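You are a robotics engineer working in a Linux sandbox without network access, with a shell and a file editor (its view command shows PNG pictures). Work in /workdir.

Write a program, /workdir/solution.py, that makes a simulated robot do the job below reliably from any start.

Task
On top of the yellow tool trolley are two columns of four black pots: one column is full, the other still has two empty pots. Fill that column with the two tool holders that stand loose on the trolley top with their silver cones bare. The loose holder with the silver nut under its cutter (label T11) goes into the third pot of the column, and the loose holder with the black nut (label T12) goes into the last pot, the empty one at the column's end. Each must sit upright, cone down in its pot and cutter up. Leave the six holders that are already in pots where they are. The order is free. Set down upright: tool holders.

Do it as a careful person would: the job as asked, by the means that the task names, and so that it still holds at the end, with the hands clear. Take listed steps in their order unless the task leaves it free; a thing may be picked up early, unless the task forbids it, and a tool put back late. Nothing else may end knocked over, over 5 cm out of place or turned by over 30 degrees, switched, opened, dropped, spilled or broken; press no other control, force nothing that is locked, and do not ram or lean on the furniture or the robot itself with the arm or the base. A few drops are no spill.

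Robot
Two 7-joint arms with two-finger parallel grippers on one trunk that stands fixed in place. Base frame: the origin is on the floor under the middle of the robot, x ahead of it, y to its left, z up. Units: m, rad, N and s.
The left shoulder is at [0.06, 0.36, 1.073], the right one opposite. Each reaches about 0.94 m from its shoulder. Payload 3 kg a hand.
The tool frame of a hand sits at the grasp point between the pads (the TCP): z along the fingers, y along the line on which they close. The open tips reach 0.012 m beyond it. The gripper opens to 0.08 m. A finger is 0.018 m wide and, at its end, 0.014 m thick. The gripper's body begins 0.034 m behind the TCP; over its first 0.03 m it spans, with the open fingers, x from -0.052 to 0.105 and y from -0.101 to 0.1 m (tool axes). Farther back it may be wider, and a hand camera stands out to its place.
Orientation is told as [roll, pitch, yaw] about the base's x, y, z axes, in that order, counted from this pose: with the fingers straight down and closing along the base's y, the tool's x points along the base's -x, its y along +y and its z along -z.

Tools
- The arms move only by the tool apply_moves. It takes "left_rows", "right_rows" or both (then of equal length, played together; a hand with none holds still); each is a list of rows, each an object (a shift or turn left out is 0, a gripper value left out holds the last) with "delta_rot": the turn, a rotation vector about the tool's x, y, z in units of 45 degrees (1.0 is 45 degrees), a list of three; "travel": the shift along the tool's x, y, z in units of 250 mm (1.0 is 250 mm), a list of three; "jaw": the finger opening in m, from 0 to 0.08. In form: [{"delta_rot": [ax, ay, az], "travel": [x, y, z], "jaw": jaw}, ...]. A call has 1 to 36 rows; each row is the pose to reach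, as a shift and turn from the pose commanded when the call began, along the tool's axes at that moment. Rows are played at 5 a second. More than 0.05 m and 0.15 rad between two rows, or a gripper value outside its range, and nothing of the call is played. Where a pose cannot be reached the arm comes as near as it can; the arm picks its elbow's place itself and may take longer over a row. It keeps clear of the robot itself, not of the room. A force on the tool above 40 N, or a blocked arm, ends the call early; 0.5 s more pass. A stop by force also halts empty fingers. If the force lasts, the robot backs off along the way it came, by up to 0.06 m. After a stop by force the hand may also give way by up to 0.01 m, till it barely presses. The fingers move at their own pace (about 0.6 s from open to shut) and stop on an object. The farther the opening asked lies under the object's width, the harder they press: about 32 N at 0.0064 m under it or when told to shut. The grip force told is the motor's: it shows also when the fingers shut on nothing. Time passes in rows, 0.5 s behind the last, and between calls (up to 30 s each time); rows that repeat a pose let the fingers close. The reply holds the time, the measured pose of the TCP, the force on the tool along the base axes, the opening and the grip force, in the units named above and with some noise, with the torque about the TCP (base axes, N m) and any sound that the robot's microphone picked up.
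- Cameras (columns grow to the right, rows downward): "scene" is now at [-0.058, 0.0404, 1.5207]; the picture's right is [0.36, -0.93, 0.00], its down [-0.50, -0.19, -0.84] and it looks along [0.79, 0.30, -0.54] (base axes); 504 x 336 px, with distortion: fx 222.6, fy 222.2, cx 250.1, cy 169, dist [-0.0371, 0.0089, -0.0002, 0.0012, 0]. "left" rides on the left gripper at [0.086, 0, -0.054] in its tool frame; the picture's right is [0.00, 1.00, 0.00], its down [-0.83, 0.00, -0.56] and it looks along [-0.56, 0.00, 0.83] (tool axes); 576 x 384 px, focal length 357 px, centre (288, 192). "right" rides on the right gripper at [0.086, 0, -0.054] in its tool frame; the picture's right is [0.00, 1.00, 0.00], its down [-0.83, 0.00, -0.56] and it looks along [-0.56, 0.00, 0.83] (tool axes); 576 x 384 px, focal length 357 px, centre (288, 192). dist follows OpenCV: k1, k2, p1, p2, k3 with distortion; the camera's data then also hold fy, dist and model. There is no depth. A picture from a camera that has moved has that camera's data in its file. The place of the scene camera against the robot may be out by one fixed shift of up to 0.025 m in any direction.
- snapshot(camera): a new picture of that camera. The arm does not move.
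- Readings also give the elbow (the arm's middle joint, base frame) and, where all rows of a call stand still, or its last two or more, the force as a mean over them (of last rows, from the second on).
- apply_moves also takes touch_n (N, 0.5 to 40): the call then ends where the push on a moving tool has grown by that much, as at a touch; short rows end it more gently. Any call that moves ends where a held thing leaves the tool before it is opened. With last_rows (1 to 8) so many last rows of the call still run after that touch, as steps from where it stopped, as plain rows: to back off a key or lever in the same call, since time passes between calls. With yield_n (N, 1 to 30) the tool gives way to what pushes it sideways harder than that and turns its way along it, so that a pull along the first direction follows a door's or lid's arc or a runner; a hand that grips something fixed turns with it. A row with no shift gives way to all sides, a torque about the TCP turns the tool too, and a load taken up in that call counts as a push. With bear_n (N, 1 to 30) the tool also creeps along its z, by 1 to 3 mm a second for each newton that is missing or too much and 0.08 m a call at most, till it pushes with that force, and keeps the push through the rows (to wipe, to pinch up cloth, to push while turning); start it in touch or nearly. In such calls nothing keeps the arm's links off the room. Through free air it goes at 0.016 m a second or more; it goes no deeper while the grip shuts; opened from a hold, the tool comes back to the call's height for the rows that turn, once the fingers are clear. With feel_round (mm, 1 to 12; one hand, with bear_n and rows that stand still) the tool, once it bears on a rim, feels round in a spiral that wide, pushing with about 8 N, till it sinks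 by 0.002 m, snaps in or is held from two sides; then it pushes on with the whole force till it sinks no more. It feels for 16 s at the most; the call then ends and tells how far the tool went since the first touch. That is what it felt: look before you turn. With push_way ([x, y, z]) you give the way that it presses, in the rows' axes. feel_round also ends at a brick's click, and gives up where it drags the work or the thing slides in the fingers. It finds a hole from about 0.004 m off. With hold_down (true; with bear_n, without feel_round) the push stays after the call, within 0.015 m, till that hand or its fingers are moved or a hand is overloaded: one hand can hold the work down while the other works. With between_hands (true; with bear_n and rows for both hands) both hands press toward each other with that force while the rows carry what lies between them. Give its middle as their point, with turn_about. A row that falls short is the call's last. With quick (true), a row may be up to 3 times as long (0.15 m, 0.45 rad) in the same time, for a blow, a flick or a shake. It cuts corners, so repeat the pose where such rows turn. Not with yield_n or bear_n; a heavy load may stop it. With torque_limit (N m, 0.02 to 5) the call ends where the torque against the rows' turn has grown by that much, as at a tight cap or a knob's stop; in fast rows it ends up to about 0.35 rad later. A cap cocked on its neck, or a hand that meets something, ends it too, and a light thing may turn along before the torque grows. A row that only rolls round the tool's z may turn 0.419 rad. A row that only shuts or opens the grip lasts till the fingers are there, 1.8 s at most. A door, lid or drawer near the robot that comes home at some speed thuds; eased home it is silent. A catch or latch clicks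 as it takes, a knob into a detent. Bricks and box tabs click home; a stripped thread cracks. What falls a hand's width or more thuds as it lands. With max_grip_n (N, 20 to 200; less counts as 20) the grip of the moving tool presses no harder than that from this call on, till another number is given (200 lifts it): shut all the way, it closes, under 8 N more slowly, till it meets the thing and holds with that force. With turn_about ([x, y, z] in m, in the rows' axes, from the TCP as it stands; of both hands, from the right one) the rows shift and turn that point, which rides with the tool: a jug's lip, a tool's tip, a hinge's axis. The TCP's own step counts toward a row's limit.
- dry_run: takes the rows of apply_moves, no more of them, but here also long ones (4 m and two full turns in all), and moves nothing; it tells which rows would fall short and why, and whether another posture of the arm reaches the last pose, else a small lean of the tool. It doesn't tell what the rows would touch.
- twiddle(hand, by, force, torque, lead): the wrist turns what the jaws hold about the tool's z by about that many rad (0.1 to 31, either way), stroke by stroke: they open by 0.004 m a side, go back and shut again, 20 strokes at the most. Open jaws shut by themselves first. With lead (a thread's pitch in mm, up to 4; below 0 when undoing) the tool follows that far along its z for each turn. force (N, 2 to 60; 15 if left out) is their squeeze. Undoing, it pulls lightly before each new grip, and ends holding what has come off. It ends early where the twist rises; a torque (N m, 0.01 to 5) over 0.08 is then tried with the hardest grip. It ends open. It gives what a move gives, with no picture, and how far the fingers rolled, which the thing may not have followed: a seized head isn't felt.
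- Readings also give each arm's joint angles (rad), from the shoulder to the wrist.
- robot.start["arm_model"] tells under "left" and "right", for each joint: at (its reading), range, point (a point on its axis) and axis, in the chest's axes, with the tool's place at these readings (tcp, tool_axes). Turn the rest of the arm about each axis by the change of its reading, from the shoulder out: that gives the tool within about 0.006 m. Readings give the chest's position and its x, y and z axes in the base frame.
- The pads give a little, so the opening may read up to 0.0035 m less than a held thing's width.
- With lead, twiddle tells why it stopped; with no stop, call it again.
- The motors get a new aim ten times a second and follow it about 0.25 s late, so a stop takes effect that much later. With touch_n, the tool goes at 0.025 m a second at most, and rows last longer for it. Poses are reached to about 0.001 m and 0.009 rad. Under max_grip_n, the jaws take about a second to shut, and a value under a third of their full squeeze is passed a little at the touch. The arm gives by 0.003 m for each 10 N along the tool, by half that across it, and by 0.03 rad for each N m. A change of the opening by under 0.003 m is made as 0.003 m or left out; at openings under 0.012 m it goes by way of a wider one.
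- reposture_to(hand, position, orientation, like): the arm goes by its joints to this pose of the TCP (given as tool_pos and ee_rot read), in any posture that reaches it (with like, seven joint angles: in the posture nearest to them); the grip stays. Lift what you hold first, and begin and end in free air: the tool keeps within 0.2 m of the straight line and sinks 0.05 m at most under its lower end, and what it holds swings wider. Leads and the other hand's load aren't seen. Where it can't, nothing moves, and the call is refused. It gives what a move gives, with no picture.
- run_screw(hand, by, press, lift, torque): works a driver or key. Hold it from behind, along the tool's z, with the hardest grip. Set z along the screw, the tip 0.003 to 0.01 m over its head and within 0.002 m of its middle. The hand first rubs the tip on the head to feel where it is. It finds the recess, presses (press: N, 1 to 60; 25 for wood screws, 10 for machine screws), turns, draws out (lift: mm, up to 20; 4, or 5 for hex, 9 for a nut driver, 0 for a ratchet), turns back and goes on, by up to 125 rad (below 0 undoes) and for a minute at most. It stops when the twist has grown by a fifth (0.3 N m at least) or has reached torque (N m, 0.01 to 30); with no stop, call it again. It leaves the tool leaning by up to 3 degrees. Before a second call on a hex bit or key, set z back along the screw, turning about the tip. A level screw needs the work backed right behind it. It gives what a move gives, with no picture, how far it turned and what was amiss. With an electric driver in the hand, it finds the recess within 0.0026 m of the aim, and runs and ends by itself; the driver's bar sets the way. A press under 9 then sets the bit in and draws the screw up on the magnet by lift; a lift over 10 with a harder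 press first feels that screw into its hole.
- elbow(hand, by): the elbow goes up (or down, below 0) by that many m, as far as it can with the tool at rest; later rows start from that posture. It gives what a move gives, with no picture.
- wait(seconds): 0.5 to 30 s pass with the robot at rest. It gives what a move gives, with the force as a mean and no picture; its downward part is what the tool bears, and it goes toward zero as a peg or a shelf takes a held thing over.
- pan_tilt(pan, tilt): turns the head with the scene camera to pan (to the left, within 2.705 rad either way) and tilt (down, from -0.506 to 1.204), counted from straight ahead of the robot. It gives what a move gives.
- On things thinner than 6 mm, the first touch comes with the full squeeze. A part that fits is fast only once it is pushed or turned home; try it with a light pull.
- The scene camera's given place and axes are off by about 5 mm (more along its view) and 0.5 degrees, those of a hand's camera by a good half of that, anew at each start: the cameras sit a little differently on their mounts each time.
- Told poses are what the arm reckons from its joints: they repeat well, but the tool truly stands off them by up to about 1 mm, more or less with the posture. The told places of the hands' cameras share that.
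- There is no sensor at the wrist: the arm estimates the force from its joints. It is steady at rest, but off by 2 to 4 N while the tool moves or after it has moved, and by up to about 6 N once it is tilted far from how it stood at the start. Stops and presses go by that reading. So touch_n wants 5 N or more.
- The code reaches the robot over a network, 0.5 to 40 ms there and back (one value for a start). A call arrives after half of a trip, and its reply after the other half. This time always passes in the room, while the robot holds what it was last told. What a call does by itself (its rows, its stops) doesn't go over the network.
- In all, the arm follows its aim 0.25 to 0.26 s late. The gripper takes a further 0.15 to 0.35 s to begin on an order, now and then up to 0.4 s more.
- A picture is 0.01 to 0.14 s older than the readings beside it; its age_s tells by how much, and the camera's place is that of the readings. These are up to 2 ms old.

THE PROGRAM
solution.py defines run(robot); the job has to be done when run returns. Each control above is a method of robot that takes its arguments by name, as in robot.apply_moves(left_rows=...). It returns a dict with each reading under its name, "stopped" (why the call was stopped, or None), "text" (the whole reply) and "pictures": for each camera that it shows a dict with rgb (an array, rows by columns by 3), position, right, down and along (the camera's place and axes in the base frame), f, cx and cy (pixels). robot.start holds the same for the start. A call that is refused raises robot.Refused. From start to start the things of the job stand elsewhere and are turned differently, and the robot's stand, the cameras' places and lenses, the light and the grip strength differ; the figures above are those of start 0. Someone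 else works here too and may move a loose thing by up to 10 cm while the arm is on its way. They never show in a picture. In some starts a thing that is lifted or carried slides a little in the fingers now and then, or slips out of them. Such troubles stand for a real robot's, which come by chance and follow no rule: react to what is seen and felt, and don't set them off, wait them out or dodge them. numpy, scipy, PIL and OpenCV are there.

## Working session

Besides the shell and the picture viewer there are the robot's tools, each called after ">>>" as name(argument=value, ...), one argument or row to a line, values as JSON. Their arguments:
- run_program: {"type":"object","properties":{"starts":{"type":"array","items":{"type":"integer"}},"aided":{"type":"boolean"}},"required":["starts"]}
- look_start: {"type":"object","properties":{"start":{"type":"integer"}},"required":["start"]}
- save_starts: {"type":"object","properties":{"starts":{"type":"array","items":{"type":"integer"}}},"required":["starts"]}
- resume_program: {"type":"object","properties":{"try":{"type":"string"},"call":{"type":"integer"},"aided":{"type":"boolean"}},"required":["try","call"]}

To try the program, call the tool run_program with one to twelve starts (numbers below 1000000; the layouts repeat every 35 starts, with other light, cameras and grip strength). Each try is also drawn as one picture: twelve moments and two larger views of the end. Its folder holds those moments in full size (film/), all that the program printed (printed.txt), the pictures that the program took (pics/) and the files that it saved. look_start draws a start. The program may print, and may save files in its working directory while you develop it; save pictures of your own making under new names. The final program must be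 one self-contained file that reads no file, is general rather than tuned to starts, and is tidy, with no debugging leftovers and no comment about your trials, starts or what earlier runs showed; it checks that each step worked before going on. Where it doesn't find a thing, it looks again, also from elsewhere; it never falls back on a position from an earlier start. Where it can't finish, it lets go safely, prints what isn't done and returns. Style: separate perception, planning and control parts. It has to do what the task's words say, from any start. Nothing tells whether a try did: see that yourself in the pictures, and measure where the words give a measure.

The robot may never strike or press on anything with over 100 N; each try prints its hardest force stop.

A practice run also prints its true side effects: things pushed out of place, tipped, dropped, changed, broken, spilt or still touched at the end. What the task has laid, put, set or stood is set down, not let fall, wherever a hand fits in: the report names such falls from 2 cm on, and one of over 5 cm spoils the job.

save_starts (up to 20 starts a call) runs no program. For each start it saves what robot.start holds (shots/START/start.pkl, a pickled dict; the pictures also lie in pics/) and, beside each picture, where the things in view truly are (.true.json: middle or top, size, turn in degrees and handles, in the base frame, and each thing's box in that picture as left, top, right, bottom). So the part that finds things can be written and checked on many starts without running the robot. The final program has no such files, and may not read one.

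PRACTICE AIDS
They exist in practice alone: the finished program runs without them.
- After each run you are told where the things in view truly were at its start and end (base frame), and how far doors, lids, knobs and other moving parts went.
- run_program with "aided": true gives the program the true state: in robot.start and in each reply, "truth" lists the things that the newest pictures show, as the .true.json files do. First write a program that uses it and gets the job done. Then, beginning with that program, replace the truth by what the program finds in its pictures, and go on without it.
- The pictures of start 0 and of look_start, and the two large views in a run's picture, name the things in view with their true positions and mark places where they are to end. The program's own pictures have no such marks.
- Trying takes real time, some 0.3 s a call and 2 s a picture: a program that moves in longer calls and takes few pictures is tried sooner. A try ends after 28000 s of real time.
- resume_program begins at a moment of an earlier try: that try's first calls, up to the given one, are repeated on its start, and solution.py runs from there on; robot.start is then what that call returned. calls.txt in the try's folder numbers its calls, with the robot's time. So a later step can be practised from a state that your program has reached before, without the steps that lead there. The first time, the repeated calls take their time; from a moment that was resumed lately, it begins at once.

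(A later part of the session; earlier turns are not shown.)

```bash
cd /workdir && cat src/20_planning.py
```

```text
# ======================================================================================
# Planning
# ======================================================================================

STAND_OFF = 0.07            # the hand's last look is from this far back along its fingers
LOOKOUT_HEIGHT, LOOKOUT_TILT, PERCH_HEIGHT = 0.215, np.radians(25), 0.34
GOOD_CLEARANCE = 0.025      # more room than this earns a route nothing
LEAST_CLEARANCE = 0.003
POSTURES = np.array([[0.0, 0.2, 0.0, 2.0, 0.0, 0.8, 0.0],
                     [-0.8, 0.6, 1.1, 2.0, -0.6, 0.6, 0.0],
                     [0.8, 0.5, -0.6, 2.0, 0.6, 0.6, 0.0],
                     [-1.4, 1.1, 1.5, 1.5, -0.6, 0.6, -1.0],
                     [1.4, 1.1, -1.0, 1.5, 0.6, 0.6, 1.0],
                     [0.0, 0.9, 0.0, 1.2, 0.0, 0.3, 0.0]])


@dataclass
class Search:
    """The headings of the hand that a plan tries, and the postures from which it seeks each."""
    headings: np.ndarray
    postures: np.ndarray


QUICK = Search(np.radians(np.arange(-180, 180, 7.5)), POSTURES[:3])
THOROUGH = Search(np.radians(np.arange(-180, 180, 2.5)), POSTURES)


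def hand_balls():
    """Balls (x, y, z, radius) in the tool frame that cover the open hand and its camera."""
    balls = [(x, y, z, 0.011) for y in np.linspace(-0.091, 0.091, 11)
             for x in (-0.011, 0.011) for z in (-0.044, -0.088)]
    balls += [(0.0, y, -0.066, 0.022) for y in np.linspace(-0.08, 0.08, 7)]
    for side in (-1, 1):
        balls += [(x, side * 0.051, 0.009, 0.004) for x in (-0.006, 0.006)]
        balls += [(0.0, side * 0.047, 0.002, 0.011), (0.0, side * 0.052, -0.012, 0.012),
                  (0.0, side * 0.056, -0.028, 0.013), (0.0, side * 0.066, -0.125, 0.027)]
    balls += [(-0.041, 0.0, -0.055, 0.017), (-0.041, 0.0, -0.073, 0.017),
              (0.093, 0.0, -0.067, 0.021), (0.07, 0.0, -0.078, 0.008),
              (0.05, 0.0, -0.086, 0.008), (0.0, 0.0, -0.105, 0.036), (0.0, 0.0, -0.15, 0.048)]
    return np.array(balls)


HAND_BALLS = hand_balls()


def holder_balls(holder):
    """Balls (x, y, z, radius) that cover a holder."""
    sizes = [(0.01, 0.017), (0.03, 0.019), (0.05, 0.022), (0.073, 0.032), (0.117, 0.026), (0.152, 0.016)]
    return np.array([[*holder.at(height), radius] for height, radius in sizes])


class Obstacles:
    """The trolley top and the bodies on it."""

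    def __init__(self, top, bodies):
        self.top, self.bodies = top, bodies

    def clearance(self, centres, radii):
        """The least gap from each set of balls, shaped (sets, balls, 3), to any obstacle."""
        gap = centres[..., 2] - self.top
        for body in self.bodies:
            offset = centres - body.foot
            height = offset @ body.axis
            radial = np.sqrt(np.maximum((offset * offset).sum(-1) - height ** 2, 0.0))
            near = radial < 0.12 + max(part[3] for part in body.parts)
            height, radial, least = height[near], radial[near], gap[near]
            for _, low, high, r_low, r_high in body.parts:
                aside = radial - max(r_low, r_high)
                beyond = np.maximum(low - height, height - high)
                outside = np.hypot(np.maximum(aside, 0.0), np.maximum(beyond, 0.0))
                least = np.minimum(least, outside + np.minimum(np.maximum(aside, beyond), 0.0))
            gap[near] = least
        return (gap - radii).min(-1)

    def touch(self, holder):
        balls = holder_balls(holder)
        return Obstacles(-1.0, self.bodies).clearance(balls[None, :, :3], balls[:, 3])[0] < 0.0

    def tool_clearance(self, places, turns, balls):
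        centres = places[:, None] + balls[..., :3] @ turns.transpose(0, 2, 1)
        return self.clearance(centres, balls[..., 3])


class ArmModel:
    """Kinematics of one arm, for many postures at once."""
    TURN_WEIGHT = 0.3       # metres of error that count like one radian

    def __init__(self, start, hand):
        model = start["arm_model"][hand]
        chest = Pose(np.array(start["chest position"]), np.array(start["chest axes"]).T)
        self.hand = hand
        self.rest = np.array(model["at"])
        self.low, self.high = np.array(model["range"]).T + [[0.03], [-0.03]]
        self.low[3] = 0.5                                   # the elbow is straight here
        self.points = np.array(model["point"]) @ chest.R.T + chest.p
        self.axes = unit(np.array(model["axis"]) @ chest.R.T)
        self.cross = np.cross(np.eye(3), self.axes[:, None])
        self.tool = Pose(chest.p + chest.R @ model["tcp"],
                         Rotation.from_matrix(chest.R @ np.array(model["tool_axes"]).T).as_matrix())
        self.shoulder = self.points[0]
        wrist = self.points[5]
        back = self.axes[4] * np.sign(self.axes[4] @ (self.points[3] - wrist))
        fork = self.axes[5] * (-1.0 if hand == "left" else 1.0)
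        knuckle = self.tool.backed(0.207).p
        self.balls = [(4, wrist + along * back + aside * fork, radius) for along, aside, radius in
                      [(0.36, 0.0, 0.065), (0.29, 0.0, 0.06), (0.22, 0.0, 0.06), (0.17, 0.04, 0.053),
                       (0.12, 0.07, 0.04), (0.07, 0.08, 0.043), (0.0, 0.07, 0.058)]]
        self.balls += [(5, wrist, 0.056), (5, (wrist + knuckle) / 2, 0.053), (5, knuckle, 0.05),
                       (5, self.tool.backed(0.245).p, 0.052)]

    def _links(self, q):
        R, t, links = np.eye(3), np.zeros(3), []
        for angle, cross, point in zip((q - self.rest).T, self.cross, self.points):
            angle = angle[:, None, None]
            turned = R @ (np.eye(3) + np.sin(angle) * cross + (1 - np.cos(angle)) * (cross @ cross))
            R, t = turned, t + R @ point - turned @ point
            links.append((R, t))
        return links

    def _error(self, q, places, turns):
        links = self._links(q)
        R, t = links[-1]
        tcp = R @ self.tool.p + t
        error = np.hstack([places - tcp, self.TURN_WEIGHT * turn_between(R @ self.tool.R, turns)])
        axes = np.stack([R @ axis for (R, _), axis in zip(links, self.axes)], 1)
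        pivots = np.stack([R @ point + t for (R, t), point in zip(links, self.points)], 1)
        rates = np.concatenate([np.cross(axes, tcp[:, None] - pivots), self.TURN_WEIGHT * axes], 2)
        return error, rates

    def solve(self, q, places, turns, rounds, centring=0.0):
        """Postures near q that reach the poses, and by how much each falls short."""
        for count in range(rounds):
            error, rates = self._error(q, places, turns)
            error *= np.minimum(1.0, 0.1 / (np.linalg.norm(error, axis=1, keepdims=True) + 1e-9))
            pull = np.maximum(self.low + 0.4 - q, 0.0) - np.maximum(q - self.high + 0.4, 0.0)
            pull *= centring * (count < rounds - 8) * (np.arange(7) != 3)
            jacobian = rates.transpose(0, 2, 1)
            wanted = error[..., None] - jacobian @ pull[..., None]
            step = pull + (rates @ np.linalg.solve(jacobian @ rates + 1e-4 * np.eye(6), wanted))[..., 0]
            step *= np.minimum(1.0, 0.4 / (np.abs(step).max(1, keepdims=True) + 1e-9))
            q = np.clip(q + step, self.low, self.high)
        return q, np.linalg.norm(self._error(q, places, turns)[0], axis=1)

    def clearance(self, q, obstacles):
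        links = self._links(q)
        centres = np.stack([links[i][0] @ centre + links[i][1] for i, centre, _ in self.balls], 1)
        return obstacles.clearance(centres, np.array([radius for _, _, radius in self.balls]))

    def strain(self, q):
        """0 for an easy posture, rising to 1 at a joint's limit or with the elbow dropped."""
        margin = np.minimum(q - self.low, self.high - q).min(1)
        R, t = self._links(q)[2]
        elbow_rise = (R @ self.points[3] + t)[:, 2] - self.shoulder[2]
        return np.clip(np.maximum(1 - margin / 0.3, -elbow_rise / 0.1), 0.0, 1.0)

    def options(self, poses, seeds, obstacles):
        """The ways to stand at the poses: the numbers of the poses, the postures and their merits."""
        places, turns = stacked(poses)
        room = obstacles.tool_clearance(places, turns, HAND_BALLS)
        index = np.repeat(np.flatnonzero(room > LEAST_CLEARANCE), len(seeds))
        if not len(index):
            return index, np.zeros((0, 7)), np.zeros(0)
        q, short = self.solve(np.resize(seeds, (len(index), 7)), places[index], turns[index], 36, centring=0.3)
        room = np.minimum(room[index], self.clearance(q, obstacles))
        good = (short < 0.001) & (room > LEAST_CLEARANCE)
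        return index[good], q[good], merit(room, self.strain(q))[good]

    def follow(self, q, routes, obstacles, loads=None):
        """Play routes of equal length from postures q, as the arm's rows would.

        loads maps the number of a leg to the balls that the hand carries on it.
        Gives the last postures, the least clearances (-1 if out of reach) and the strains.
        """
        room, strain = np.full(len(q), np.inf), np.zeros(len(q))
        for leg in range(len(routes[0]) - 1):
            p0, R0 = stacked([route[leg] for route in routes])
            p1, R1 = stacked([route[leg + 1] for route in routes])
            spin = turn_between(R0, R1)
            sweep = np.linalg.norm(p1 - p0, axis=1) + 0.15 * np.linalg.norm(spin, axis=1)
            for share in np.linspace(0.0, 1.0, int(sweep.max() / 0.025) + 2)[1:]:
                places, turns = p0 + share * (p1 - p0), turn(share * spin) @ R0
                q, short = self.solve(q, places, turns, 3)
                gaps = [room, np.where(short < 0.002, np.inf, -1.0), self.clearance(q, obstacles),
                        obstacles.tool_clearance(places, turns, HAND_BALLS)]
                if loads and leg in loads:
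                    gaps.append(obstacles.tool_clearance(places, turns, loads[leg]))
                room, strain = np.min(gaps, 0), np.maximum(strain, self.strain(q))
        return q, room, strain


def stacked(poses):
    return np.reshape([pose.p for pose in poses], (-1, 3)), np.reshape([pose.R for pose in poses], (-1, 3, 3))


def merit(room, strain):
    return np.minimum(room, GOOD_CLEARANCE) - 0.006 * strain


@dataclass
class Grip:
    """How the hand takes a holder."""
    tilt: float             # between the fingers and the holder's axis, in degrees
    height: float           # of the grasp point above the cone's tip
    drawback: float = 0.0   # in metres of clearance; a shallow grip has more
    width: float = 2 * NUT_RADIUS
    flipped: bool = False   # whether the camera is on the cutter's side
    drags: bool = False     # whether the holder's weight has to stay on the top

    @property
    def by_flange(self):
        return FLANGE_LOW < self.height < FLANGE_HIGH

    def pose(self, holder, heading):
        R = turn_onto(UP, holder.axis) @ tool_turn(heading, np.radians(self.tilt)) @ turn(np.pi * self.flipped * UP)
        return Pose(holder.at(self.height), R).backed(0.005 * self.by_flange)


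def grips_for(holder):
    """A standing holder hangs from its nut; a fallen one is lifted by its flange, where it balances.

    A steep hand must keep its palm above the cutter; a flat one lets the cutter pass.
    """
    by_nut = [Grip(50, 0.118), Grip(57, 0.118, 0.001), Grip(65, 0.118, 0.003)]
    if holder.kind == "T11":
        by_nut += [Grip(43, 0.121, 0.002), Grip(35, 0.125, 0.006), Grip(25, 0.127, 0.008), Grip(10, 0.128, 0.010)]
    if not holder.has_fallen:
        return by_nut
    by_flange = [Grip(tilt, 0.074, 0.0, 2 * FLANGE_RADIUS, flipped)
                 for flipped, tilts in [(True, (63, 75, 90, 105)), (False, (75, 90, 105, 118))] for tilt in tilts]
    by_cone = [Grip(tilt, 0.018, 0.0, 0.031, True) for tilt in (110, 130, 145)]
    return by_flange + [replace(grip, drawback=grip.drawback + 0.008, drags=True) for grip in by_nut[:5] + by_cone]


def set_poses(held, goal, headings):
    """Tool poses, one for each turn about its axis, that make a held holder (in the tool frame) the goal."""
    upright = turn_onto(FINGERS_DOWN @ held.axis, UP) @ FINGERS_DOWN
    turns = [turn_onto(UP, goal.axis) @ turn(heading * UP) @ upright for heading in headings]
    return [Pose(goal.foot - R @ held.foot, R) for R in turns]


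def free_spots(trolley, bodies, shoulder, count=3):
    """A few places on the top that are clear of its edge and of all bodies, and in easy reach."""
    plan = floor_plan(trolley.middle, 0.42, 0.015).reshape(-1, 3)
    room = Obstacles(-1.0, bodies).clearance(plan[:, None] + 0.06 * UP, 0.0)
    reach = np.linalg.norm((plan - shoulder)[:, :2], axis=1)
    worth = np.minimum(room, 0.11) + np.minimum(trolley.inset(plan), 0.1) - 0.2 * np.abs(reach - 0.65)
    worth[(room < 0.06) | (trolley.inset(plan) < 0.06)] = -np.inf
    spots = []
    while len(spots) < count and np.isfinite(worth.max()):
        spots.append(plan[np.argmax(worth)])
        worth[np.linalg.norm(plan - spots[-1], axis=1) < 0.13] = -np.inf
    return spots


def detours(holder, spots, trolley):
    """The holder as it would be if it were only shifted: to free spots or, if it lies, along its axis."""
    middle = holder.at(FLANGE_HIGH)
    shifts = [(spot - middle) * [1, 1, 0] for spot in spots]
    if not holder.has_fallen:
        return [Body(holder.kind, spot) for spot in spots]
    shifts += [length * unit(holder.axis * [1, 1, 0]) for length in (-0.18, -0.1, 0.1, 0.18)]
    return [replace(holder, foot=holder.foot + shift) for shift in shifts if trolley.inset(middle + shift) > 0.05]


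def raised(pose, height):
    return pose.shifted(max(height - pose.p[2], 0.0) * UP)


def aimed(R, target, distance):
    """The tool pose with this turn whose camera looks at a target from a distance."""
    return Pose(target - distance * R @ CAMERA_MOUNT.R[:, 2] - R @ CAMERA_MOUNT.p, R)


def perch(pose, top, shoulder):
    """A pose from which the arm may swing freely: higher, and nearer to the shoulder."""
    inward = (shoulder - pose.p) * [1, 1, 0]
    return raised(pose, top + PERCH_HEIGHT).shifted(np.clip(np.linalg.norm(inward) - 0.45, 0.0, 0.12) * unit(inward))


def approach(grasp, holder, top, shoulder):
    """The poses on the way to a grasp: perch, lookout (just over everything) and stand-off."""
    tilt = np.arccos(-grasp.R[2, 2])
    R = turn(max(tilt - LOOKOUT_TILT, 0.0) * unit(np.cross(grasp.R[:, 2], -UP))) @ grasp.R
    target = holder.at(FLANGE_HIGH)
    low, high = aimed(R, target, 0.0), aimed(R, target, 1.0)
    lookout = low.towards(high, (top + LOOKOUT_HEIGHT - low.p[2]) / (high.p[2] - low.p[2]))
    return [perch(lookout, top, shoulder), lookout, grasp.backed(STAND_OFF), grasp]


def carries(start, end, grip, goal, top, shoulder):
    """Ways from one pose to another: up, across by a middle pose, and down."""
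    least = max(start.p[2], end.p[2]) + (0.015 if grip.drags else 0.04)
    shapes = [] if goal.seated else [(0.0, 0.0), (0.0, 0.06)]
    if not grip.drags:
        shapes += [(0.22, 0.0), (0.24, 0.06), (0.335, 0.0), (0.335, 0.06)]
    routes = []
    for height, pull in shapes:
        lifted, above = (raised(pose, max(top + height, least)) for pose in (start, end))
        middle = lifted.towards(above, 0.5)
        middle = middle.shifted(pull * unit((shoulder - middle.p) * [1, 1, 0]))
        routes.append([start, lifted, middle, above, end])
    return routes


@dataclass
class Carry:
    """A way to take a holder from a grasp to a goal."""
    score: float
    posture: np.ndarray     # at the grasp
    grip: Grip
    heading: float
    held: Body              # the holder in the tool frame
    goal: Body
    route: list


def best_carry(arm, carries, obstacles):
    """The carry that scores best once it is played through, or None."""
    if not carries:
        return None
    load = np.array([holder_balls(carry.held) for carry in carries])
    q0 = np.array([carry.posture for carry in carries])
    q1, room, strain = arm.follow(q0, [carry.route for carry in carries], obstacles, {1: load, 2: load})
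    for k, carry in enumerate(carries):
        legs = np.linalg.norm(np.diff(stacked(carry.route)[0], axis=0), axis=1)
        effort = (0.03 * legs[0] + 0.004 * legs.sum() + 0.0007 * np.linalg.norm(q1[k] - q0[k])
                  + 0.001 * np.linalg.norm(q0[k] - POSTURES[0]))
        carry.score = min(carry.score, merit(room[k], strain[k])) - carry.grip.drawback - effort
    return max((carries[k] for k in np.flatnonzero(room > LEAST_CLEARANCE)), key=score_of, default=None)


def score_of(plan):
    return plan.score if plan else -1.0


def plan_transfer(arm, holder, goals, obstacles, search, shunned=(), count=14):
    """The best way for one arm to take a holder to one of the goals, or None.

    Grasps that are turned much like one of the shunned poses are left out.
    """
    found = []
    rolls = (0.8, -1.0, -2.8) if holder.has_fallen else (0.0,)
    seeds = np.vstack([search.postures + roll * np.eye(7)[6] for roll in rolls])
    for grip in grips_for(holder):
        headings = [heading for heading in search.headings
                    if all(pose.angle_to(grip.pose(holder, heading)) > 0.3 for pose in shunned)]
        grasps = [grip.pose(holder, heading) for heading in headings]
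        picks, pick_postures, pick_merits = arm.options(grasps, seeds, obstacles)
        if not len(picks):
            continue
        held = holder.moved(grasps[0].inverse())
        ends = [(goal, pose) for goal in goals if goal.has_fallen or not grip.drags
                for pose in set_poses(held, goal, search.headings)]
        places, place_postures, place_merits = arm.options([pose for _, pose in ends], seeds, obstacles)
        if not len(places):
            continue
        ways_out = [approach(grasps[k], holder, obstacles.top, arm.shoulder)[::-1] for k in picks]
        _, room, strain = arm.follow(pick_postures, ways_out, obstacles)
        pick_merits = np.where(room > LEAST_CLEARANCE, np.minimum(merit(room, strain), pick_merits), -1.0)
        travel = np.linalg.norm(pick_postures[:, None] - place_postures, axis=2)
        promise = np.minimum(pick_merits[:, None], place_merits) - 0.002 * travel
        if grip.drags:
            promise[np.array([[grasps[i].angle_to(ends[j][1]) for j in places] for i in picks]) > 0.15] = -1.0
        for _ in range(count):
            i, j = np.unravel_index(np.argmax(promise), promise.shape)
            if promise[i, j] < -0.5:
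                break
            goal, end = ends[places[j]]
            found += [Carry(pick_merits[i], pick_postures[i], grip, headings[picks[i]], held, goal, route)
                      for route in carries(grasps[picks[i]], end, grip, goal, obstacles.top, arm.shoulder)]
            promise[i] -= 0.001
            promise[:, j] -= 0.001
            promise[i, j] = -1.0
    return best_carry(arm, found, obstacles)


def replan(arm, carry, posture, pose, obstacles):
    """The best way, much like a planned carry, from where the arm stands to its goal; or None."""
    ends = [end for end in set_poses(carry.held, carry.goal, THOROUGH.headings) if end.angle_to(carry.route[-1]) < 0.3]
    return best_carry(arm, [replace(carry, score=1.0, posture=posture, route=route) for end in ends
                            for route in carries(pose, end, carry.grip, carry.goal, obstacles.top, arm.shoulder)], obstacles)


def plan_view(arm, posture, pose, target, swing, distance, obstacles):
    """A pose from which the hand camera sees the target as steeply as the arm's reach allows.

    swing turns the view away from the line between shoulder and target.
    """
    outward = np.arctan2(*(target - arm.shoulder)[1::-1])
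    poses = []
    for pitch in np.radians([22, 30, 38, 46, 54]):
        for heading in (outward + swing, outward + swing / 2):
            poses.append(aimed(tool_turn(heading, pitch - CAMERA_SLANT), target, distance))
    _, room, strain = arm.follow(np.tile(posture, (len(poses), 1)), [[pose, p] for p in poses], obstacles)
    fit = np.flatnonzero((room > 0.03) & (strain < 0.6))
    return poses[fit[0]] if len(fit) else None


def parking_pose(hand):
    side = 1.0 if hand == "left" else -1.0
    return Pose(np.array([0.38, side * 0.50, 1.22]), tool_turn(0.0, 0.0))




def parked_arm(hand):
    """Two bodies that cover a parked arm."""
    side = 1.0 if hand == "left" else -1.0
    return [Body("arm", np.array([0.04, side * 0.35, 1.0])),
            Body("arm", np.array([0.0, side * 0.33, 1.35]), unit(np.array([0.38, side * 0.17, 0.0])))]
```

```bash
cd /workdir && cat src/30_control.py src/40_job.py
```

```text
# ======================================================================================
# Control
# ======================================================================================

OPEN = 0.08
PARKED_POSTURE = np.array([-0.41, -0.66, 0.0, 2.3, 0.0, 1.5, -0.41])


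class Trouble(Exception):
    """A step didn't work."""


class Rig:
    """The robot with its latest readings."""

    def __init__(self, robot):
        self.robot, self.readings = robot, robot.start
        self.hands = [Hand(self, name) for name in HANDS]

    def ask(self, control, **arguments):
        try:
            return getattr(self.robot, control)(**arguments)
        except self.robot.Refused as refusal:
            raise Trouble(f"{control} was refused ({refusal})") from refusal

    def act(self, control, **arguments):
        """Run a control that moves the robot. Gives the reason for a stop, if any."""
        self.readings = self.ask(control, **arguments)
        return self.readings["stopped"]

    def picture(self, camera):
        return self.ask("snapshot", camera=camera)["pictures"][camera]

    def look(self, pan, tilt):
        self.act("pan_tilt", pan=pan, tilt=tilt)
        return View(self.picture("scene"), np.zeros(6))


class Hand:
    """One arm with its gripper and camera."""
    MOST_ROWS = 36

    def __init__(self, rig, name):
        self.rig, self.name = rig, name
        self.arm = ArmModel(rig.robot.start, name)
        self.mount = np.zeros(6)

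    def read(self, key):
        return np.array(self.rig.readings[f"{self.name}_{key}"])

    @property
    def pose(self):
        return Pose(self.read("tool_pos"), Rotation.from_euler("xyz", self.read("ee_rot")).as_matrix() @ FINGERS_DOWN)

    @property
    def posture(self):
        return self.read("joint angles")

    @property
    def holds_something(self):
        return self.read("grip_force") > 10.0 and self.read("gripper_width") > 0.004

    def holds(self, width):
        return self.holds_something and abs(self.read("gripper_width") - width) < 0.004

    def is_at(self, pose, within):
        return np.linalg.norm(self.pose.p - pose.p) < within and self.pose.angle_to(pose) < 6 * within

    def look(self):
        return View(self.rig.picture(self.name), self.mount, float(self.read("gripper_width")))

    def rows(self, poses):
        here = self.pose
        return {f"{self.name}_rows": [{"travel": ((pose.p - here.p) @ here.R / 0.25).tolist(),
                                       "delta_rot": (turn_between(here.R, pose.R) @ here.R / (np.pi / 4)).tolist()}
                                      for pose in poses]}

    def can_follow(self, route):
        return "fall short" not in self.rig.ask("dry_run", **self.rows(route))["text"]

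    def move(self, *route, step=0.04, **options):
        """Go straight from pose to pose and settle at the last. Gives the reason for a stop, if any."""
        poses = [self.pose]
        for goal in route:
            last = poses[-1]
            span = max(np.linalg.norm(goal.p - last.p), last.angle_to(goal) / 3)
            poses += [last.towards(goal, share) for share in np.linspace(0.0, 1.0, int(span / step) + 2)[1:]]
        poses.append(poses[-1])
        for first in range(1, len(poses), self.MOST_ROWS):
            stopped = self.rig.act("apply_moves", **self.rows(poses[first:first + self.MOST_ROWS]), **options)
            if stopped:
                return stopped
        return None

    def reach(self, *route, **options):
        """Like move, but the last pose has to be reached."""
        stopped = self.move(*route, **options)
        if stopped or not self.is_at(route[-1], 0.008):
            raise Trouble(f"the {self.name} hand didn't get where it should ({stopped or 'out of reach'})")

    def swing(self, pose, posture):
        """Go through free air to a pose, in about this posture if there is a way to it."""
        orientation = Rotation.from_matrix(pose.R @ FINGERS_DOWN).as_euler("xyz")
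        try:
            stopped = self.rig.act("reposture_to", hand=self.name, position=pose.p.tolist(),
                                   orientation=orientation.tolist(), like=posture.tolist())
        except Trouble:
            stopped = self.move(pose)
        if stopped:
            raise Trouble(f"the {self.name} arm was stopped ({stopped})")

    def set_jaw(self, opening):
        self.rig.act("apply_moves", **{f"{self.name}_rows": [{"jaw": opening}, {}, {}]})

    def set_down(self, pose):
        """Lower what is held to a pose, or till it bears on something. Gives the height left over the pose."""
        for _ in range(3):
            self.move(pose.shifted(-0.005 * UP), step=0.005, touch_n=8.0)
            gap = self.pose.p[2] - pose.p[2]
            DEBUG and print('gap', gap)
            if gap < 0.003 or not self.holds_something:
                break
        return gap

    def park(self, top):
        """Rise over everything and go out of the way."""
        parked = parking_pose(self.name)
        if not self.is_at(parked, 0.02):
            if self.pose.p[2] < top + PERCH_HEIGHT - 0.01:
                self.move(raised(self.pose, top + 0.26), perch(self.pose, top, self.arm.shoulder))
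            self.swing(parked, PARKED_POSTURE)


# ======================================================================================
# The job
# ======================================================================================

MOST_ROUNDS = 16
GOOD_SCORE = 0.01           # a plan that scores this is taken without further search
# Where the hands look from: (swing of the view, distance, offset of its target along the top).
SURVEYS = [[(-0.6, 0.5, 0.0), (0.6, 0.5, 0.0)],
           [(-1.0, 0.55, 0.12), (1.0, 0.55, -0.12)],
           [(-0.3, 0.45, -0.17), (0.3, 0.45, 0.17)]]


class Slipped(Trouble):
    """A holder has left the grip."""


class NoWay(Exception):
    """No way was found to move any holder that still has to be moved."""


class Job:
    """Look, move what is not yet in its pot, and look again, till both holders are seen in their pots."""

    def __init__(self, robot):
        self.rig = Rig(robot)
        self.trolley = self.scene = None
        self.undone = list(KINDS)
        self.failed_grasps = defaultdict(list)

    @property
    def top(self):
        return self.scene.top if self.scene else TROLLEY_HEIGHT

    def obstacles(self, hand, without=None):
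        other_arm = parked_arm(HANDS[1 - HANDS.index(hand.name)])
        if not self.scene:
            return Obstacles(TROLLEY_HEIGHT + HOLDER_LENGTH["racked"], other_arm)
        return Obstacles(self.top, [body for body in self.scene.bodies if body is not without] + other_arm)

    def work(self):
        for hand in self.rig.hands:
            hand.park(self.top)
        self.trolley = self.spot_trolley()
        self.survey()
        dead_ends = 0
        for _ in range(MOST_ROUNDS):
            if not self.undone:
                return
            try:
                self.transfer_all()
            except Trouble as trouble:
                print(f"Looking again, since {trouble}.")
            except NoWay:
                dead_ends += 1
                if dead_ends == len(SURVEYS):
                    raise
                self.failed_grasps.clear()
            self.survey(dead_ends)

    def spot_trolley(self):
        for pan, tilt in [(0.0, 0.75), (0.4, 0.65), (-0.4, 0.65), (0.0, 0.5)]:
            trolley = find_trolley([self.rig.look(pan, tilt)], np.array([0.8, 0.0, TROLLEY_HEIGHT]), 0.9)
            if trolley:
                return trolley
        raise NotSeen("the trolley")

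    def take_views(self, stations):
        trolley = self.scene.trolley if self.scene else self.trolley
        views = []
        for hand in self.rig.hands:
            for swing, distance, offset in stations:
                target = trolley.middle + 0.05 * UP + offset * level_axes(trolley.heading)[0]
                pose = plan_view(hand.arm, hand.posture, hand.pose, target, swing, distance, self.obstacles(hand))
                if pose and not hand.move(pose):
                    views.append(hand.look())
            hand.park(self.top)
        return views

    def survey(self, first=0):
        """Find the pots and both holders, looking from other places if need be."""
        for stations in (SURVEYS * 2)[first:]:
            views = self.take_views(stations)
            try:
                self.scene = self.scene or Scene(views, self.trolley)
            except NotSeen:
                continue
            self.scene.find_holders(views)
            self.undone = [kind for kind in KINDS if not self.scene.is_done(kind)]
            DEBUG and print('survey', len(views), self.scene.holders, [self.scene.seat(k) for k in KINDS])
            if len(self.scene.holders) == len(KINDS):
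                return
        if not self.scene or not set(self.undone) & set(self.scene.holders):
            raise NotSeen("the holders" if self.scene else "the pots")

    def transfer_all(self):
        """Move holders till none is left, or till one has been put down outside the pots."""
        while todo := [kind for kind in sorted(self.scene.holders) if not self.scene.is_done(kind)]:
            hand, carry = self.choose(todo)
            try:
                self.transfer(hand, carry)
            except Trouble as trouble:
                if not isinstance(trouble, Slipped):
                    self.failed_grasps[carry.goal.kind, hand].append(carry.route[0])
                raise
            finally:
                hand.park(self.top)
            if not carry.goal.seated:
                return

    def choose(self, todo):
        """The hand and the carry that come next. T11 is preferred, as its pot is the harder to get at."""
        for detour in (False, True):
            plans = []
            for search in (QUICK, THOROUGH):
                for kind in todo:
                    plans += [(hand, carry) for hand in self.rig.hands if (carry := self.plan(kind, hand, detour, search))]
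                    plans.sort(key=lambda plan: (plan[1].goal.kind, -plan[1].score))
                    if plans and plans[0][1].score > GOOD_SCORE:
                        return plans[0]
                    if plans:
                        break
            if plans:
                return plans[0]
        raise NoWay

    def plan(self, kind, hand, detour, search):
        holder, trolley = self.scene.holders[kind], self.scene.trolley
        obstacles = self.obstacles(hand, holder)
        others = Obstacles(self.top, [other for other in self.scene.holders.values() if other is not holder])
        spots = free_spots(trolley, obstacles.bodies, hand.arm.shoulder)
        goals = [goal for goal in goals_for(holder, self.scene.seat(kind), spots, trolley, detour) if not others.touch(goal)]
        return plan_transfer(hand.arm, holder, goals, obstacles, search, self.failed_grasps[kind, hand])

    def transfer(self, hand, carry):
        DEBUG and print('transfer', hand.name, carry.score, carry.grip, carry.heading, carry.goal)
        kind = carry.goal.kind
        self.close_in(hand, carry)
        try:
            holder = self.scene.holders[kind]
            held = holder.moved(hand.pose.inverse())
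            held = replace(held, foot=held.foot * [1, 0, 1], axis=unit(held.axis * [1, 0, 1]))
            goal = replace(carry.goal, foot=self.scene.seat(kind)) if carry.goal.seated else carry.goal
            final = replan(hand.arm, replace(carry, held=held, goal=goal), hand.posture, hand.pose, self.obstacles(hand, holder))
            if not final:
                raise Trouble("the arm stands badly for the carry")
            self.bring(hand, final)
            self.scene.note(goal)
        finally:
            hand.set_jaw(OPEN)
            clear = hand.pose.backed(0.02 * carry.grip.by_flange)
            hand.move(clear, raised(clear, self.top + 0.26), step=0.02)

    def close_in(self, hand, carry):
        """Bring the open fingers round a holder, checking at each step that it is still there."""
        holder = self.scene.holders[carry.goal.kind]
        obstacles = self.obstacles(hand, holder)

        def way():
            return approach(carry.grip.pose(holder, carry.heading), holder, self.top, hand.arm.shoulder)

        hand.swing(way()[0], hand.arm.follow(carry.posture[None], [way()[::-1]], obstacles)[0][0])
        room = hand.arm.follow(hand.posture[None], [[hand.pose] + way()[1:]], obstacles)[1][0]
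        DEBUG and print('room', room, hand.posture, carry.posture)
        if room < LEAST_CLEARANCE / 2 or not hand.can_follow(way()[1:] + carry.route[1:]):
            raise Trouble("the arm stands badly for the grasp")
        trail = []
        try:
            for leg, step in enumerate([0.04, 0.025, 0.015], 1):
                trail.append(hand.pose)
                hand.reach(way()[leg], step=step)
                if not self.scene.confirm(hand.look(), holder.kind):
                    raise Trouble("a holder isn't where it was")
            if not hand.is_at(way()[-1], 0.001):
                hand.reach(way()[-1])
        except Trouble:
            hand.move(*trail[::-1], step=0.025)
            raise

    def bring(self, hand, carry):
        """Grip, lift, carry and set down a holder; if that fails, put it back where it was."""
        hand.set_jaw(0.0)
        if not hand.holds(carry.grip.width):
            raise Trouble("the fingers didn't find the holder")
        start, lifted, middle, above, end = carry.route
        over = end.shifted(min(0.09 if carry.goal.seated else 0.025, above.p[2] - end.p[2]) * UP)
        trail = []
        try:
            for leg, step in [([lifted], 0.02), ([middle, above, over], 0.025)]:
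                stopped = hand.move(*leg, step=step)
                DEBUG and hand.look()
                if not hand.holds(carry.grip.width):
                    raise Slipped("the holder slipped")
                if stopped or not hand.is_at(leg[-1], 0.008):
                    raise Trouble("the carry fell short")
                trail += leg
            if hand.set_down(end) > 0.03 and hand.holds_something:
                raise Trouble("the holder didn't go all the way down")
        except Trouble:
            if hand.holds_something:
                sag = 0.0 if hand.holds(carry.grip.width) else 0.05
                if trail:
                    hand.move(*[pose.shifted(sag * UP) for pose in [hand.pose] + trail[::-1]], step=0.025)
                hand.set_down(start)
            raise


def run(robot):
    job = Job(robot)
    try:
        job.work()
    except NotSeen as what:
        print(f"Stopping: {what} could not be found.")
    except NoWay:
        print("Stopping: there is no safe way to take hold of what is left.")
    except Trouble as trouble:
        print(f"Stopping, since {trouble}.")
    for kind in job.undone:
        print(f"Not done: {kind} is not in its pot.")
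    if not job.undone:
        print("Done: T11 and T12 sit in their pots.")
```

```bash
cd /workdir && cat src/10_perception.py
```

```text
# ======================================================================================
# Perception
# ======================================================================================

# What a pixel is expected to show, from darkest to brightest.
FINGER, UNKNOWN, ROOM, BORE, BLACK, BLACK_FACE, SILVER, TOP = range(-3, 5)
CELL = 0.004
BLUR_SHIFT = 0.35           # pixels by which an edge creeps toward its dark side
MOUNT_DOUBT = np.array([0.003, 0.003, 0.004, 0.005, 0.005, 0.005])
PICTURE_DOUBT = np.array([0.0005, 0.0005, 0.0005, 0.0015, 0.0015, 0.0015])


class View:
    """A picture with its camera. mount holds the camera's error, shared by all its pictures."""

    def __init__(self, picture, mount, opening=None):
        self.picture, self.mount, self.error = picture, mount, np.zeros(6)
        self.rgb = np.asarray(picture["rgb"], np.float32)
        self.gray = cv2.GaussianBlur(self.rgb[..., :2].mean(2), (0, 0), 0.7)
        axes = np.array([picture[name] for name in ("right", "down", "along")]).T
        self.told = Pose(np.array(picture["position"]), Rotation.from_matrix(axes).as_matrix())
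        self.fingers = np.zeros(self.gray.shape, np.uint8)
        self.edges = {}
        for side in () if opening is None else (-1, 1):
            corners = np.array([[x, side * (opening / 2 + y), z] for x in (-0.016, 0.016)
                                for y, z in [(-0.006, 0.016), (0.02, 0.016), (0.04, -0.03), (-0.006, -0.03)]])
            fill(self.fingers, self._pixels((corners - CAMERA_MOUNT.p) @ CAMERA_MOUNT.R), 1)

    @property
    def pose(self):
        error = self.mount + self.error
        return Pose(self.told.p + self.told.R @ error[:3], self.told.R @ turn(error[3:]))

    def _pixels(self, local):
        depth = np.maximum(local[..., 2], 1e-3)
        x, y = local[..., 0] / depth, local[..., 1] / depth
        if "dist" in self.picture:
            k1, k2, p1, p2, k3 = self.picture["dist"]
            r = np.minimum(x * x + y * y, 4.0)
            gain = 1 + r * (k1 + r * (k2 + r * k3))
            x, y = (x * gain + 2 * p1 * x * y + p2 * (r + 2 * x * x),
                    y * gain + 2 * p2 * x * y + p1 * (r + 2 * y * y))
        f = self.picture["f"]
        return np.stack([self.picture["cx"] + f * x, self.picture["cy"] + self.picture.get("fy", f) * y], -1) - 0.5

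    def project(self, points):
        """Pixels (column, row) and depths of points."""
        pose = self.pose
        local = (points - pose.p) @ pose.R
        return self._pixels(local), local[..., 2]

    def sample(self, image, points, outside=0.0):
        return look_up(image, self.project(points)[0], outside)


def look_up(image, pixels, outside=0.0, order=1):
    return ndimage.map_coordinates(image, np.moveaxis(pixels[..., ::-1], -1, 0), order=order, cval=outside)


def fill(image, pixels, value):
    outline = cv2.convexHull(np.round(np.clip(pixels, -4000, 4000) * 16).astype(np.int32))
    cv2.fillConvexPoly(image, outline, int(value), shift=4)


def across(axis):
    """Two unit vectors, as rows, square to an axis and to each other."""
    return turn_onto(UP, axis).T[:2]


def ring(body, height, radius, count=48):
    angles = np.linspace(0.0, 2 * np.pi, count, endpoint=False)
    return body.at(height) + radius * np.stack([np.cos(angles), np.sin(angles)], 1) @ across(body.axis)


def visible_parts(body):
    return [part for part in body.parts if not (body.seated and part[0] == "cone")]


def shades(body, part):
    """The shade of a part's side and of its ends."""
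    if part == "cone" or (part == "nut" and body.kind == "T11"):
        return SILVER, SILVER
    if part == "cutter" or (part == "nut" and body.kind != "T12"):
        return UNKNOWN, UNKNOWN
    return BLACK, BLACK_FACE


def render(view, outline, bodies):
    """Per pixel, the expected shade and the number of the body seen there (-1 for none)."""
    shade = np.full(view.gray.shape, ROOM, np.int16)
    owner = np.full(view.gray.shape, -1, np.int16)
    corners = np.concatenate([np.linspace(a, b, 60) for a, b in zip(outline, np.roll(outline, 1, 0))])
    pixels, depth = view.project(corners)
    if (depth > 0.05).sum() > 2:
        fill(shade, pixels[depth > 0.05], TOP)
    eye = view.pose.p
    parts = [(number, body, part) for number, body in enumerate(bodies) for part in visible_parts(body)]
    parts.sort(key=lambda item: -np.linalg.norm(item[1].at((item[2][1] + item[2][2]) / 2) - eye))
    for number, body, (name, low, high, r_low, r_high) in parts:
        pixels, depth = view.project(np.vstack([ring(body, low, r_low), ring(body, high, r_high)]))
        if depth.min() < 0.02:
            continue
        side, end = shades(body, name)
        fill(owner, pixels, number)
        fill(shade, pixels, side)
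        if (eye - body.foot) @ body.axis > high:
            fill(shade, pixels[len(pixels) // 2:], end)
            if name == "pot":
                fill(shade, view.project(ring(body, high, BORE_RADIUS))[0], BORE)
    shade[view.fingers > 0] = FINGER
    return shade, owner


def contours(body, eye):
    """Points on a body's rims and flanks as an eye sees them, and the tangents there."""
    found = []
    rims = [(POT_HEIGHT, BORE_RADIUS)] if body.kind == "pot" else []
    aside = eye - body.foot - ((eye - body.foot) @ body.axis) * body.axis
    spacing = np.clip(0.015 * np.linalg.norm(eye - body.at(FLANGE_LOW)), 0.001, 0.004)
    for name, low, high, r_low, r_high in visible_parts(body):
        if name == "cutter":
            continue
        rims += [(low, r_low), (high, r_high)] if name != "neck" else []
        heights = np.linspace(low, high, int((high - low) / spacing) + 2)[1:-1]
        radii = np.interp(heights, [low, high], [r_low, r_high])
        cos = np.clip(radii / max(np.linalg.norm(aside), 1e-6), 0.0, 1.0)[:, None]
        for side in (-1, 1):
            out = cos * unit(aside) + side * np.sqrt(1 - cos ** 2) * np.cross(body.axis, unit(aside))
            slope = body.axis + out * (r_high - r_low) / (high - low)
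            found.append((body.foot + np.outer(heights, body.axis) + radii[:, None] * out, slope))
    for height, radius in rims:
        points = ring(body, height, radius, int(0.19 / spacing))
        found.append((points, np.cross(body.axis, unit(points - body.at(height)))))
    return [np.vstack(column) for column in zip(*found)]


@dataclass
class Edges:
    """Contour points of one body (in its own frame) and where a picture shows them."""
    points: np.ndarray
    normals: np.ndarray
    pixels: np.ndarray
    sure: np.ndarray        # false where the unknown room lies behind the point
    expected: int           # how many sure points were looked for


def body_frame(body):
    return Pose(body.foot, turn_onto(UP, body.axis))


def match_edges(view, outline, bodies, wanted, reach):
    """Note in the view where it shows the wanted bodies' contours, within reach of their places."""
    shade, owner = render(view, outline, bodies)
    for body in wanted:
        view.edges.pop(body, None)
        mine = owner == bodies.index(body)
        if not mine.any():
            continue
        points, tangents = contours(body, view.pose.p)
        pixels, depth = view.project(points)
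        normals = unit(view.project(points + 1e-4 * tangents)[0] - pixels)[:, ::-1] * [1, -1]
        sides = pixels + np.multiply.outer([-2.5, -1.2, 1.2, 2.5], normals)
        far_a, a, b, far_b = look_up(shade, sides, FINGER, order=0)
        use = look_up(mine, sides[1:3], False, order=0).any(0) & (depth > 0.03) & (a == far_a) & (b == far_b)
        sure = np.minimum(a, b) != ROOM
        a, b = (np.where(one == ROOM, np.where(other == SILVER, BLACK, TOP), one) for one, other in ((a, b), (b, a)))
        use &= (np.minimum(a, b) >= BORE) & (np.abs(a - b) >= 2) & in_front(view, points, body)
        if not use.any():
            continue
        points, pixels, normals, sure = points[use], pixels[use], normals[use], sure[use]
        span = np.clip(view.picture["f"] * reach / depth[use], 2.5, 30.0)
        offset, good = find_steps(view.gray, pixels, normals * np.sign(b - a)[use, None], span)
        frame = body_frame(body)
        view.edges[body] = Edges(((points - frame.p) @ frame.R)[good], normals[good],
                                 (pixels + offset)[good], sure[good], sure.sum())


def find_steps(gray, pixels, ways, span):
    """From each pixel, the offset along its way to the best step from dark to bright, and whether it is clear."""
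    shares = np.linspace(-1.0, 1.0, 33)
    line = pixels[:, None] + (span[:, None] * shares)[..., None] * ways[:, None]
    before, after = (look_up(gray, line + side * ways[:, None], np.nan) for side in (-0.8, 0.8))
    step, level = np.nan_to_num(after - before), np.nan_to_num(after + before) / 2
    rows = np.arange(len(step))
    best = np.clip(np.argmax(step * (1.0 - 0.4 * shares ** 2), 1), 1, len(shares) - 2)
    for _ in range(3):
        best = np.clip(best + np.argmax([step[rows, best + k] for k in (-1, 0, 1)], 0) - 1, 1, len(shares) - 2)
    left, peak, right = (step[rows, best + k] for k in (-1, 0, 1))
    share = shares[best] + (shares[1] - shares[0]) * 0.5 * (right - left) / np.maximum(2 * peak - left - right, 1e-6)
    clear = (peak >= np.maximum(left, right)) & (peak > 4.0 + 0.08 * level[rows, best])
    return (span * share + BLUR_SHIFT)[:, None] * ways, clear


def in_front(view, points, body):
    """Which of a body's contour points the body itself doesn't hide."""
    rays = unit(view.pose.p - points)
    probes = points[:, None] + np.arange(0.004, 0.09, 0.004)[:, None] * rays[:, None] - body.foot
    height = probes @ body.axis
    radial = np.linalg.norm(probes - height[..., None] * body.axis, axis=-1)
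    free = np.ones(len(points), bool)
    for _, low, high, r_low, r_high in visible_parts(body):
        inside = radial < np.interp(height, [low, high], [r_low, r_high]) - 0.0007
        free &= ~(inside & (height > low + 0.0003) & (height < high - 0.0003)).any(1)
    return free


def edge_misses(view, body, edges):
    """For a body's matched edges: the points, how far off they are and the doubt, both in pixels."""
    frame = body_frame(body)
    points = frame.p + edges.points @ frame.R.T
    pixels, depth = view.project(points)
    return points, ((edges.pixels - pixels) * edges.normals).sum(1), np.hypot(0.5, 0.0004 * view.picture["f"] / depth)


def support(views, body):
    """The share of a body's expected edges that the pictures show, and how many were expected."""
    expected = found = 0
    for view in views:
        if body in view.edges:
            edges = view.edges[body]
            _, miss, doubt = edge_misses(view, body, edges)
            expected += edges.expected
            found += (edges.sure & (np.abs(miss) < 2 * doubt)).sum()
    return found / max(expected, 1), expected


@dataclass
class Freedom:
    """Ways in which bodies may move together in a fit: rows of (shift, turn), each as long as its doubt."""
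    bodies: list
    ways: np.ndarray
    pivot: np.ndarray
    spent: np.ndarray = 0.0


def adjust(views, freedoms, softness, calibrate):
    """One robust least-squares step that lays the bodies' contours on their matched edges.

    It also corrects each picture's own small error and, with calibrate, the cameras' mounts.
    """
    mounts = list({id(view.mount): view.mount for view in views}.values()) if calibrate else []
    errors = [(view.error, PICTURE_DOUBT) for view in views] + [(mount, MOUNT_DOUBT) for mount in mounts]
    starts = 6 * len(errors) + np.cumsum([0] + [len(freedom.ways) for freedom in freedoms])
    normal = np.eye(starts[-1])
    pull = -np.concatenate([error / doubt for error, doubt in errors]
                           + [freedom.spent + np.zeros(len(freedom.ways)) for freedom in freedoms])
    for view in views:
        pose = view.pose
        for body, edges in view.edges.items():
            points, miss, doubt = edge_misses(view, body, edges)
            local = (points - pose.p) @ pose.R
            slope = np.column_stack([edges.normals, -(edges.normals * local[:, :2]).sum(1) / local[:, 2]])
            slope *= view.picture["f"] / local[:, 2:]
            rates = np.zeros((len(miss), starts[-1]))
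            for k, (error, error_doubt) in enumerate(errors):
                if error is view.error or error is view.mount:
                    rates[:, 6 * k:6 * k + 6] = -np.hstack([slope, np.cross(local, slope)]) * error_doubt
            slope = slope @ pose.R.T
            for freedom, start in zip(freedoms, starts):
                if body in freedom.bodies:
                    lever = np.cross(points - freedom.pivot, slope)
                    rates[:, start:start + len(freedom.ways)] = np.hstack([slope, lever]) @ freedom.ways.T
            weight = 0.25 / doubt ** 2 / (1 + (miss / (softness * doubt)) ** 2) ** 2
            normal += rates.T @ (rates * weight[:, None])
            pull += rates.T @ (miss * weight)
    step = np.linalg.solve(normal, pull)
    for k, (error, doubt) in enumerate(errors):
        error += step[6 * k:6 * k + 6] * doubt
    for freedom, start in zip(freedoms, starts):
        amounts = step[start:start + len(freedom.ways)]
        freedom.spent = freedom.spent + amounts
        shift, spin = np.split(amounts @ freedom.ways, 2)
        for body in freedom.bodies:
            body.foot = freedom.pivot + shift + turn(spin) @ (body.foot - freedom.pivot)
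            body.axis = turn(spin) @ body.axis
        freedom.pivot = freedom.pivot + shift


def free(bodies, doubts, pivot=None):
    """A Freedom along and about the base's axes, with these six doubts; 0 locks a way."""
    return Freedom(bodies, np.diag(doubts)[np.nonzero(doubts)], bodies[0].foot if pivot is None else pivot)


@dataclass
class Trolley:
    """The trolley's top: its middle and the heading of its long side."""
    middle: np.ndarray
    heading: float

    @property
    def outline(self):
        corners = np.array([[1, 1], [1, -1], [-1, -1], [-1, 1]]) * TROLLEY_SIZE / 2
        return self.middle + corners @ level_axes(self.heading)

    def inset(self, points):
        """How far inside the top's edge points lie."""
        return (TROLLEY_SIZE / 2 - np.abs((points - self.middle) @ level_axes(self.heading).T)).min(-1)


def floor_plan(middle, half, cell):
    """A square grid of points round a middle."""
    ticks = np.arange(-half, half + cell / 2, cell)
    return middle + np.stack(np.meshgrid(ticks, ticks, [0.0], indexing="ij"), -1)[:, :, 0]


def find_trolley(views, middle, half):
    """The pale top with its yellow edge, within half of a middle; or None."""
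    cell = half / 90
    plan = floor_plan(middle, half, cell)
    yellow, pale, seen = np.zeros((3,) + plan.shape[:2], np.float32)
    for view in views:
        red, green, blue = np.moveaxis(view.rgb, -1, 0) + 1.0
        is_yellow = (blue < 0.55 * green) & (green > 0.66 * red) & (green < 1.05 * red) & (red > 90)
        is_pale = (blue > 0.55 * green) & (green > 0.85 * red) & (red > 130)
        clear = (view.fingers == 0).astype(np.float32)
        yellow += view.sample(is_yellow * clear, plan)
        pale += view.sample(is_pale * clear, plan)
        seen += view.sample(clear, plan)
    yellow, pale = (ndimage.gaussian_filter(share / np.maximum(seen, 1.0), 0.7) for share in (yellow, pale))
    stencil = floor_plan(np.zeros(3), cell * int(0.45 / cell), cell)
    best = (0.0, None)
    for heading in np.radians(np.arange(0.0, 180.0, 1.5)):
        inset = Trolley(np.zeros(3), heading).inset(stencil)
        edge, inner = ((inset > 0) & (inset < 0.018)).astype(np.float32), (inset > 0.018).astype(np.float32)
        score = (cv2.filter2D(yellow, -1, edge / edge.sum(), borderType=cv2.BORDER_CONSTANT)
                 * cv2.filter2D(pale - yellow, -1, inner / inner.sum(), borderType=cv2.BORDER_CONSTANT))
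        at = np.unravel_index(np.argmax(score), score.shape)
        if score[at] > best[0]:
            best = (score[at], Trolley(plan[at], heading))
    return best[1] if best[0] > 0.08 else None


def top_brightness(view, shade):
    return np.percentile(view.gray[shade == TOP], 75) if (shade == TOP).any() else 200.0


class Votes:
    """Per point of the space over the trolley, how far the pictures speak for something black there."""
    HEIGHTS = np.arange(0.0, 0.13, 0.008)

    def __init__(self, views, trolley, known):
        self.plan = floor_plan(trolley.middle, 0.46, CELL)
        space = self.plan + self.HEIGHTS[:, None, None, None] * UP
        self.inset = trolley.inset(self.plan)
        self.votes, count = np.zeros((2,) + space.shape[:3], np.float32)
        for view in views:
            shade, owner = render(view, trolley.outline, known)
            dark = np.clip((0.55 - view.gray / top_brightness(view, shade)) / 0.1, -1.0, 1.0)
            on_top = ndimage.binary_erosion(shade == TOP, iterations=2)
            vote = np.where(on_top, dark, np.minimum(0.3 * dark, 0.1 * dark))
            vote[(owner >= 0) | (shade == FINGER)] = 0.0
            pixels = view.project(space)[0]
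            self.votes += look_up(vote, pixels, order=0)
            count += look_up(np.where(on_top, 1.0, 0.3), pixels, 0.3, order=0)
        self.votes /= np.maximum(count, 0.6 * len(views))

    def summed(self, offsets, layers=None):
        """For each cell, the mean vote at these offsets from it."""
        layers = self.votes if layers is None else layers
        cells = np.round(offsets / [CELL, CELL, self.HEIGHTS[1]]).astype(int)
        return sum(np.roll(layers[min(max(k, 0), len(layers) - 1)], (-i, -j), (0, 1)) for i, j, k in cells) / len(cells)

    def of_body(self, body, names):
        """For each cell, the vote for the named parts of a body whose foot is offset from it."""
        rings = [ring(body, height, radius - 0.003, 12)
                 for name, low, high, radius, _ in body.parts if name in names
                 for height in np.linspace(low + 0.004, high - 0.004, 3)]
        return self.summed(np.vstack(rings))

    def peaks(self, scores, inset, count):
        """The best few (score, place) that lie this far inside the top's edge."""
        scores = np.where(self.inset > inset, scores, -1.0)
        tops = np.argwhere((scores == ndimage.maximum_filter(scores, 9)) & (scores > 0.0))
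        return sorted(((scores[i, j], self.plan[i, j]) for i, j in tops), key=lambda peak: -peak[0])[:count]


def find_pots(views, trolley):
    """The eight pots as two columns of four, or None."""
    votes = Votes(views, trolley, [])
    single = votes.of_body(Body("pot", np.zeros(3)), ["pot"])[None]
    pattern = np.array([[(row - 1.5) * POT_PITCH, side * COLUMN_PITCH] for side in (-0.5, 0.5) for row in range(4)])
    layouts = [pattern @ level_axes(heading) for heading in np.radians(np.arange(0.0, 180.0, 1.0))]
    found = [(*peak, layout) for layout in layouts for peak in votes.peaks(votes.summed(layout, single), 0.08, 1)]
    score, middle, layout = max(found, key=lambda peak: peak[0], default=(0.0, None, None))
    return [Body("pot", middle + offset) for offset in layout] if score > 0.35 else None


def openness(views, pot):
    """How plainly the pictures show the dark wall of a pot's bore within its grey rim: near 1 if empty."""
    shares = []
    inside, on_rim = (ring(pot, POT_HEIGHT, radius) for radius in (BORE_RADIUS - 0.0025, BORE_RADIUS + 0.004))
    for view in views:
        inner, outer = (view.sample(np.where(view.fingers, np.nan, view.gray), points, np.nan)
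                        for points in (inside, on_rim))
        rays = inside - view.pose.p
        on_wall = np.linalg.norm((inside - 0.05 * rays / rays[:, 2:] - pot.foot)[:, :2], axis=1) > BORE_RADIUS
        seen = np.isfinite(inner + outer) & on_wall
        if seen.mean() > 0.3:
            rim = np.median(outer[seen])
            shares.append(np.mean((outer > 1.25 * inner + 3.0)[seen] & (np.abs(outer - rim) < 0.3 * rim)[seen]))
    return max(shares, default=0.0)


def nut_brightness(views, trolley, holder, others):
    """The brightness of a holder's nut against the trolley top: high if silver."""
    ratios = []
    for view in views:
        shade, owner = render(view, trolley.outline, [replace(holder, kind="racked")] + others)
        nut = np.zeros(shade.shape, np.uint8)
        fill(nut, view.project(np.vstack([ring(holder, h, NUT_RADIUS - 0.002) for h in (NUT_LOW + 0.002, NUT_HIGH)]))[0], 1)
        ratios.append(view.gray[(nut > 0) & (owner == 0) & (shade == UNKNOWN)] / top_brightness(view, shade))
    ratios = np.concatenate(ratios)
    return float(np.mean(np.percentile(ratios, [10, 30, 50]))) if len(ratios) > 100 else np.nan
```

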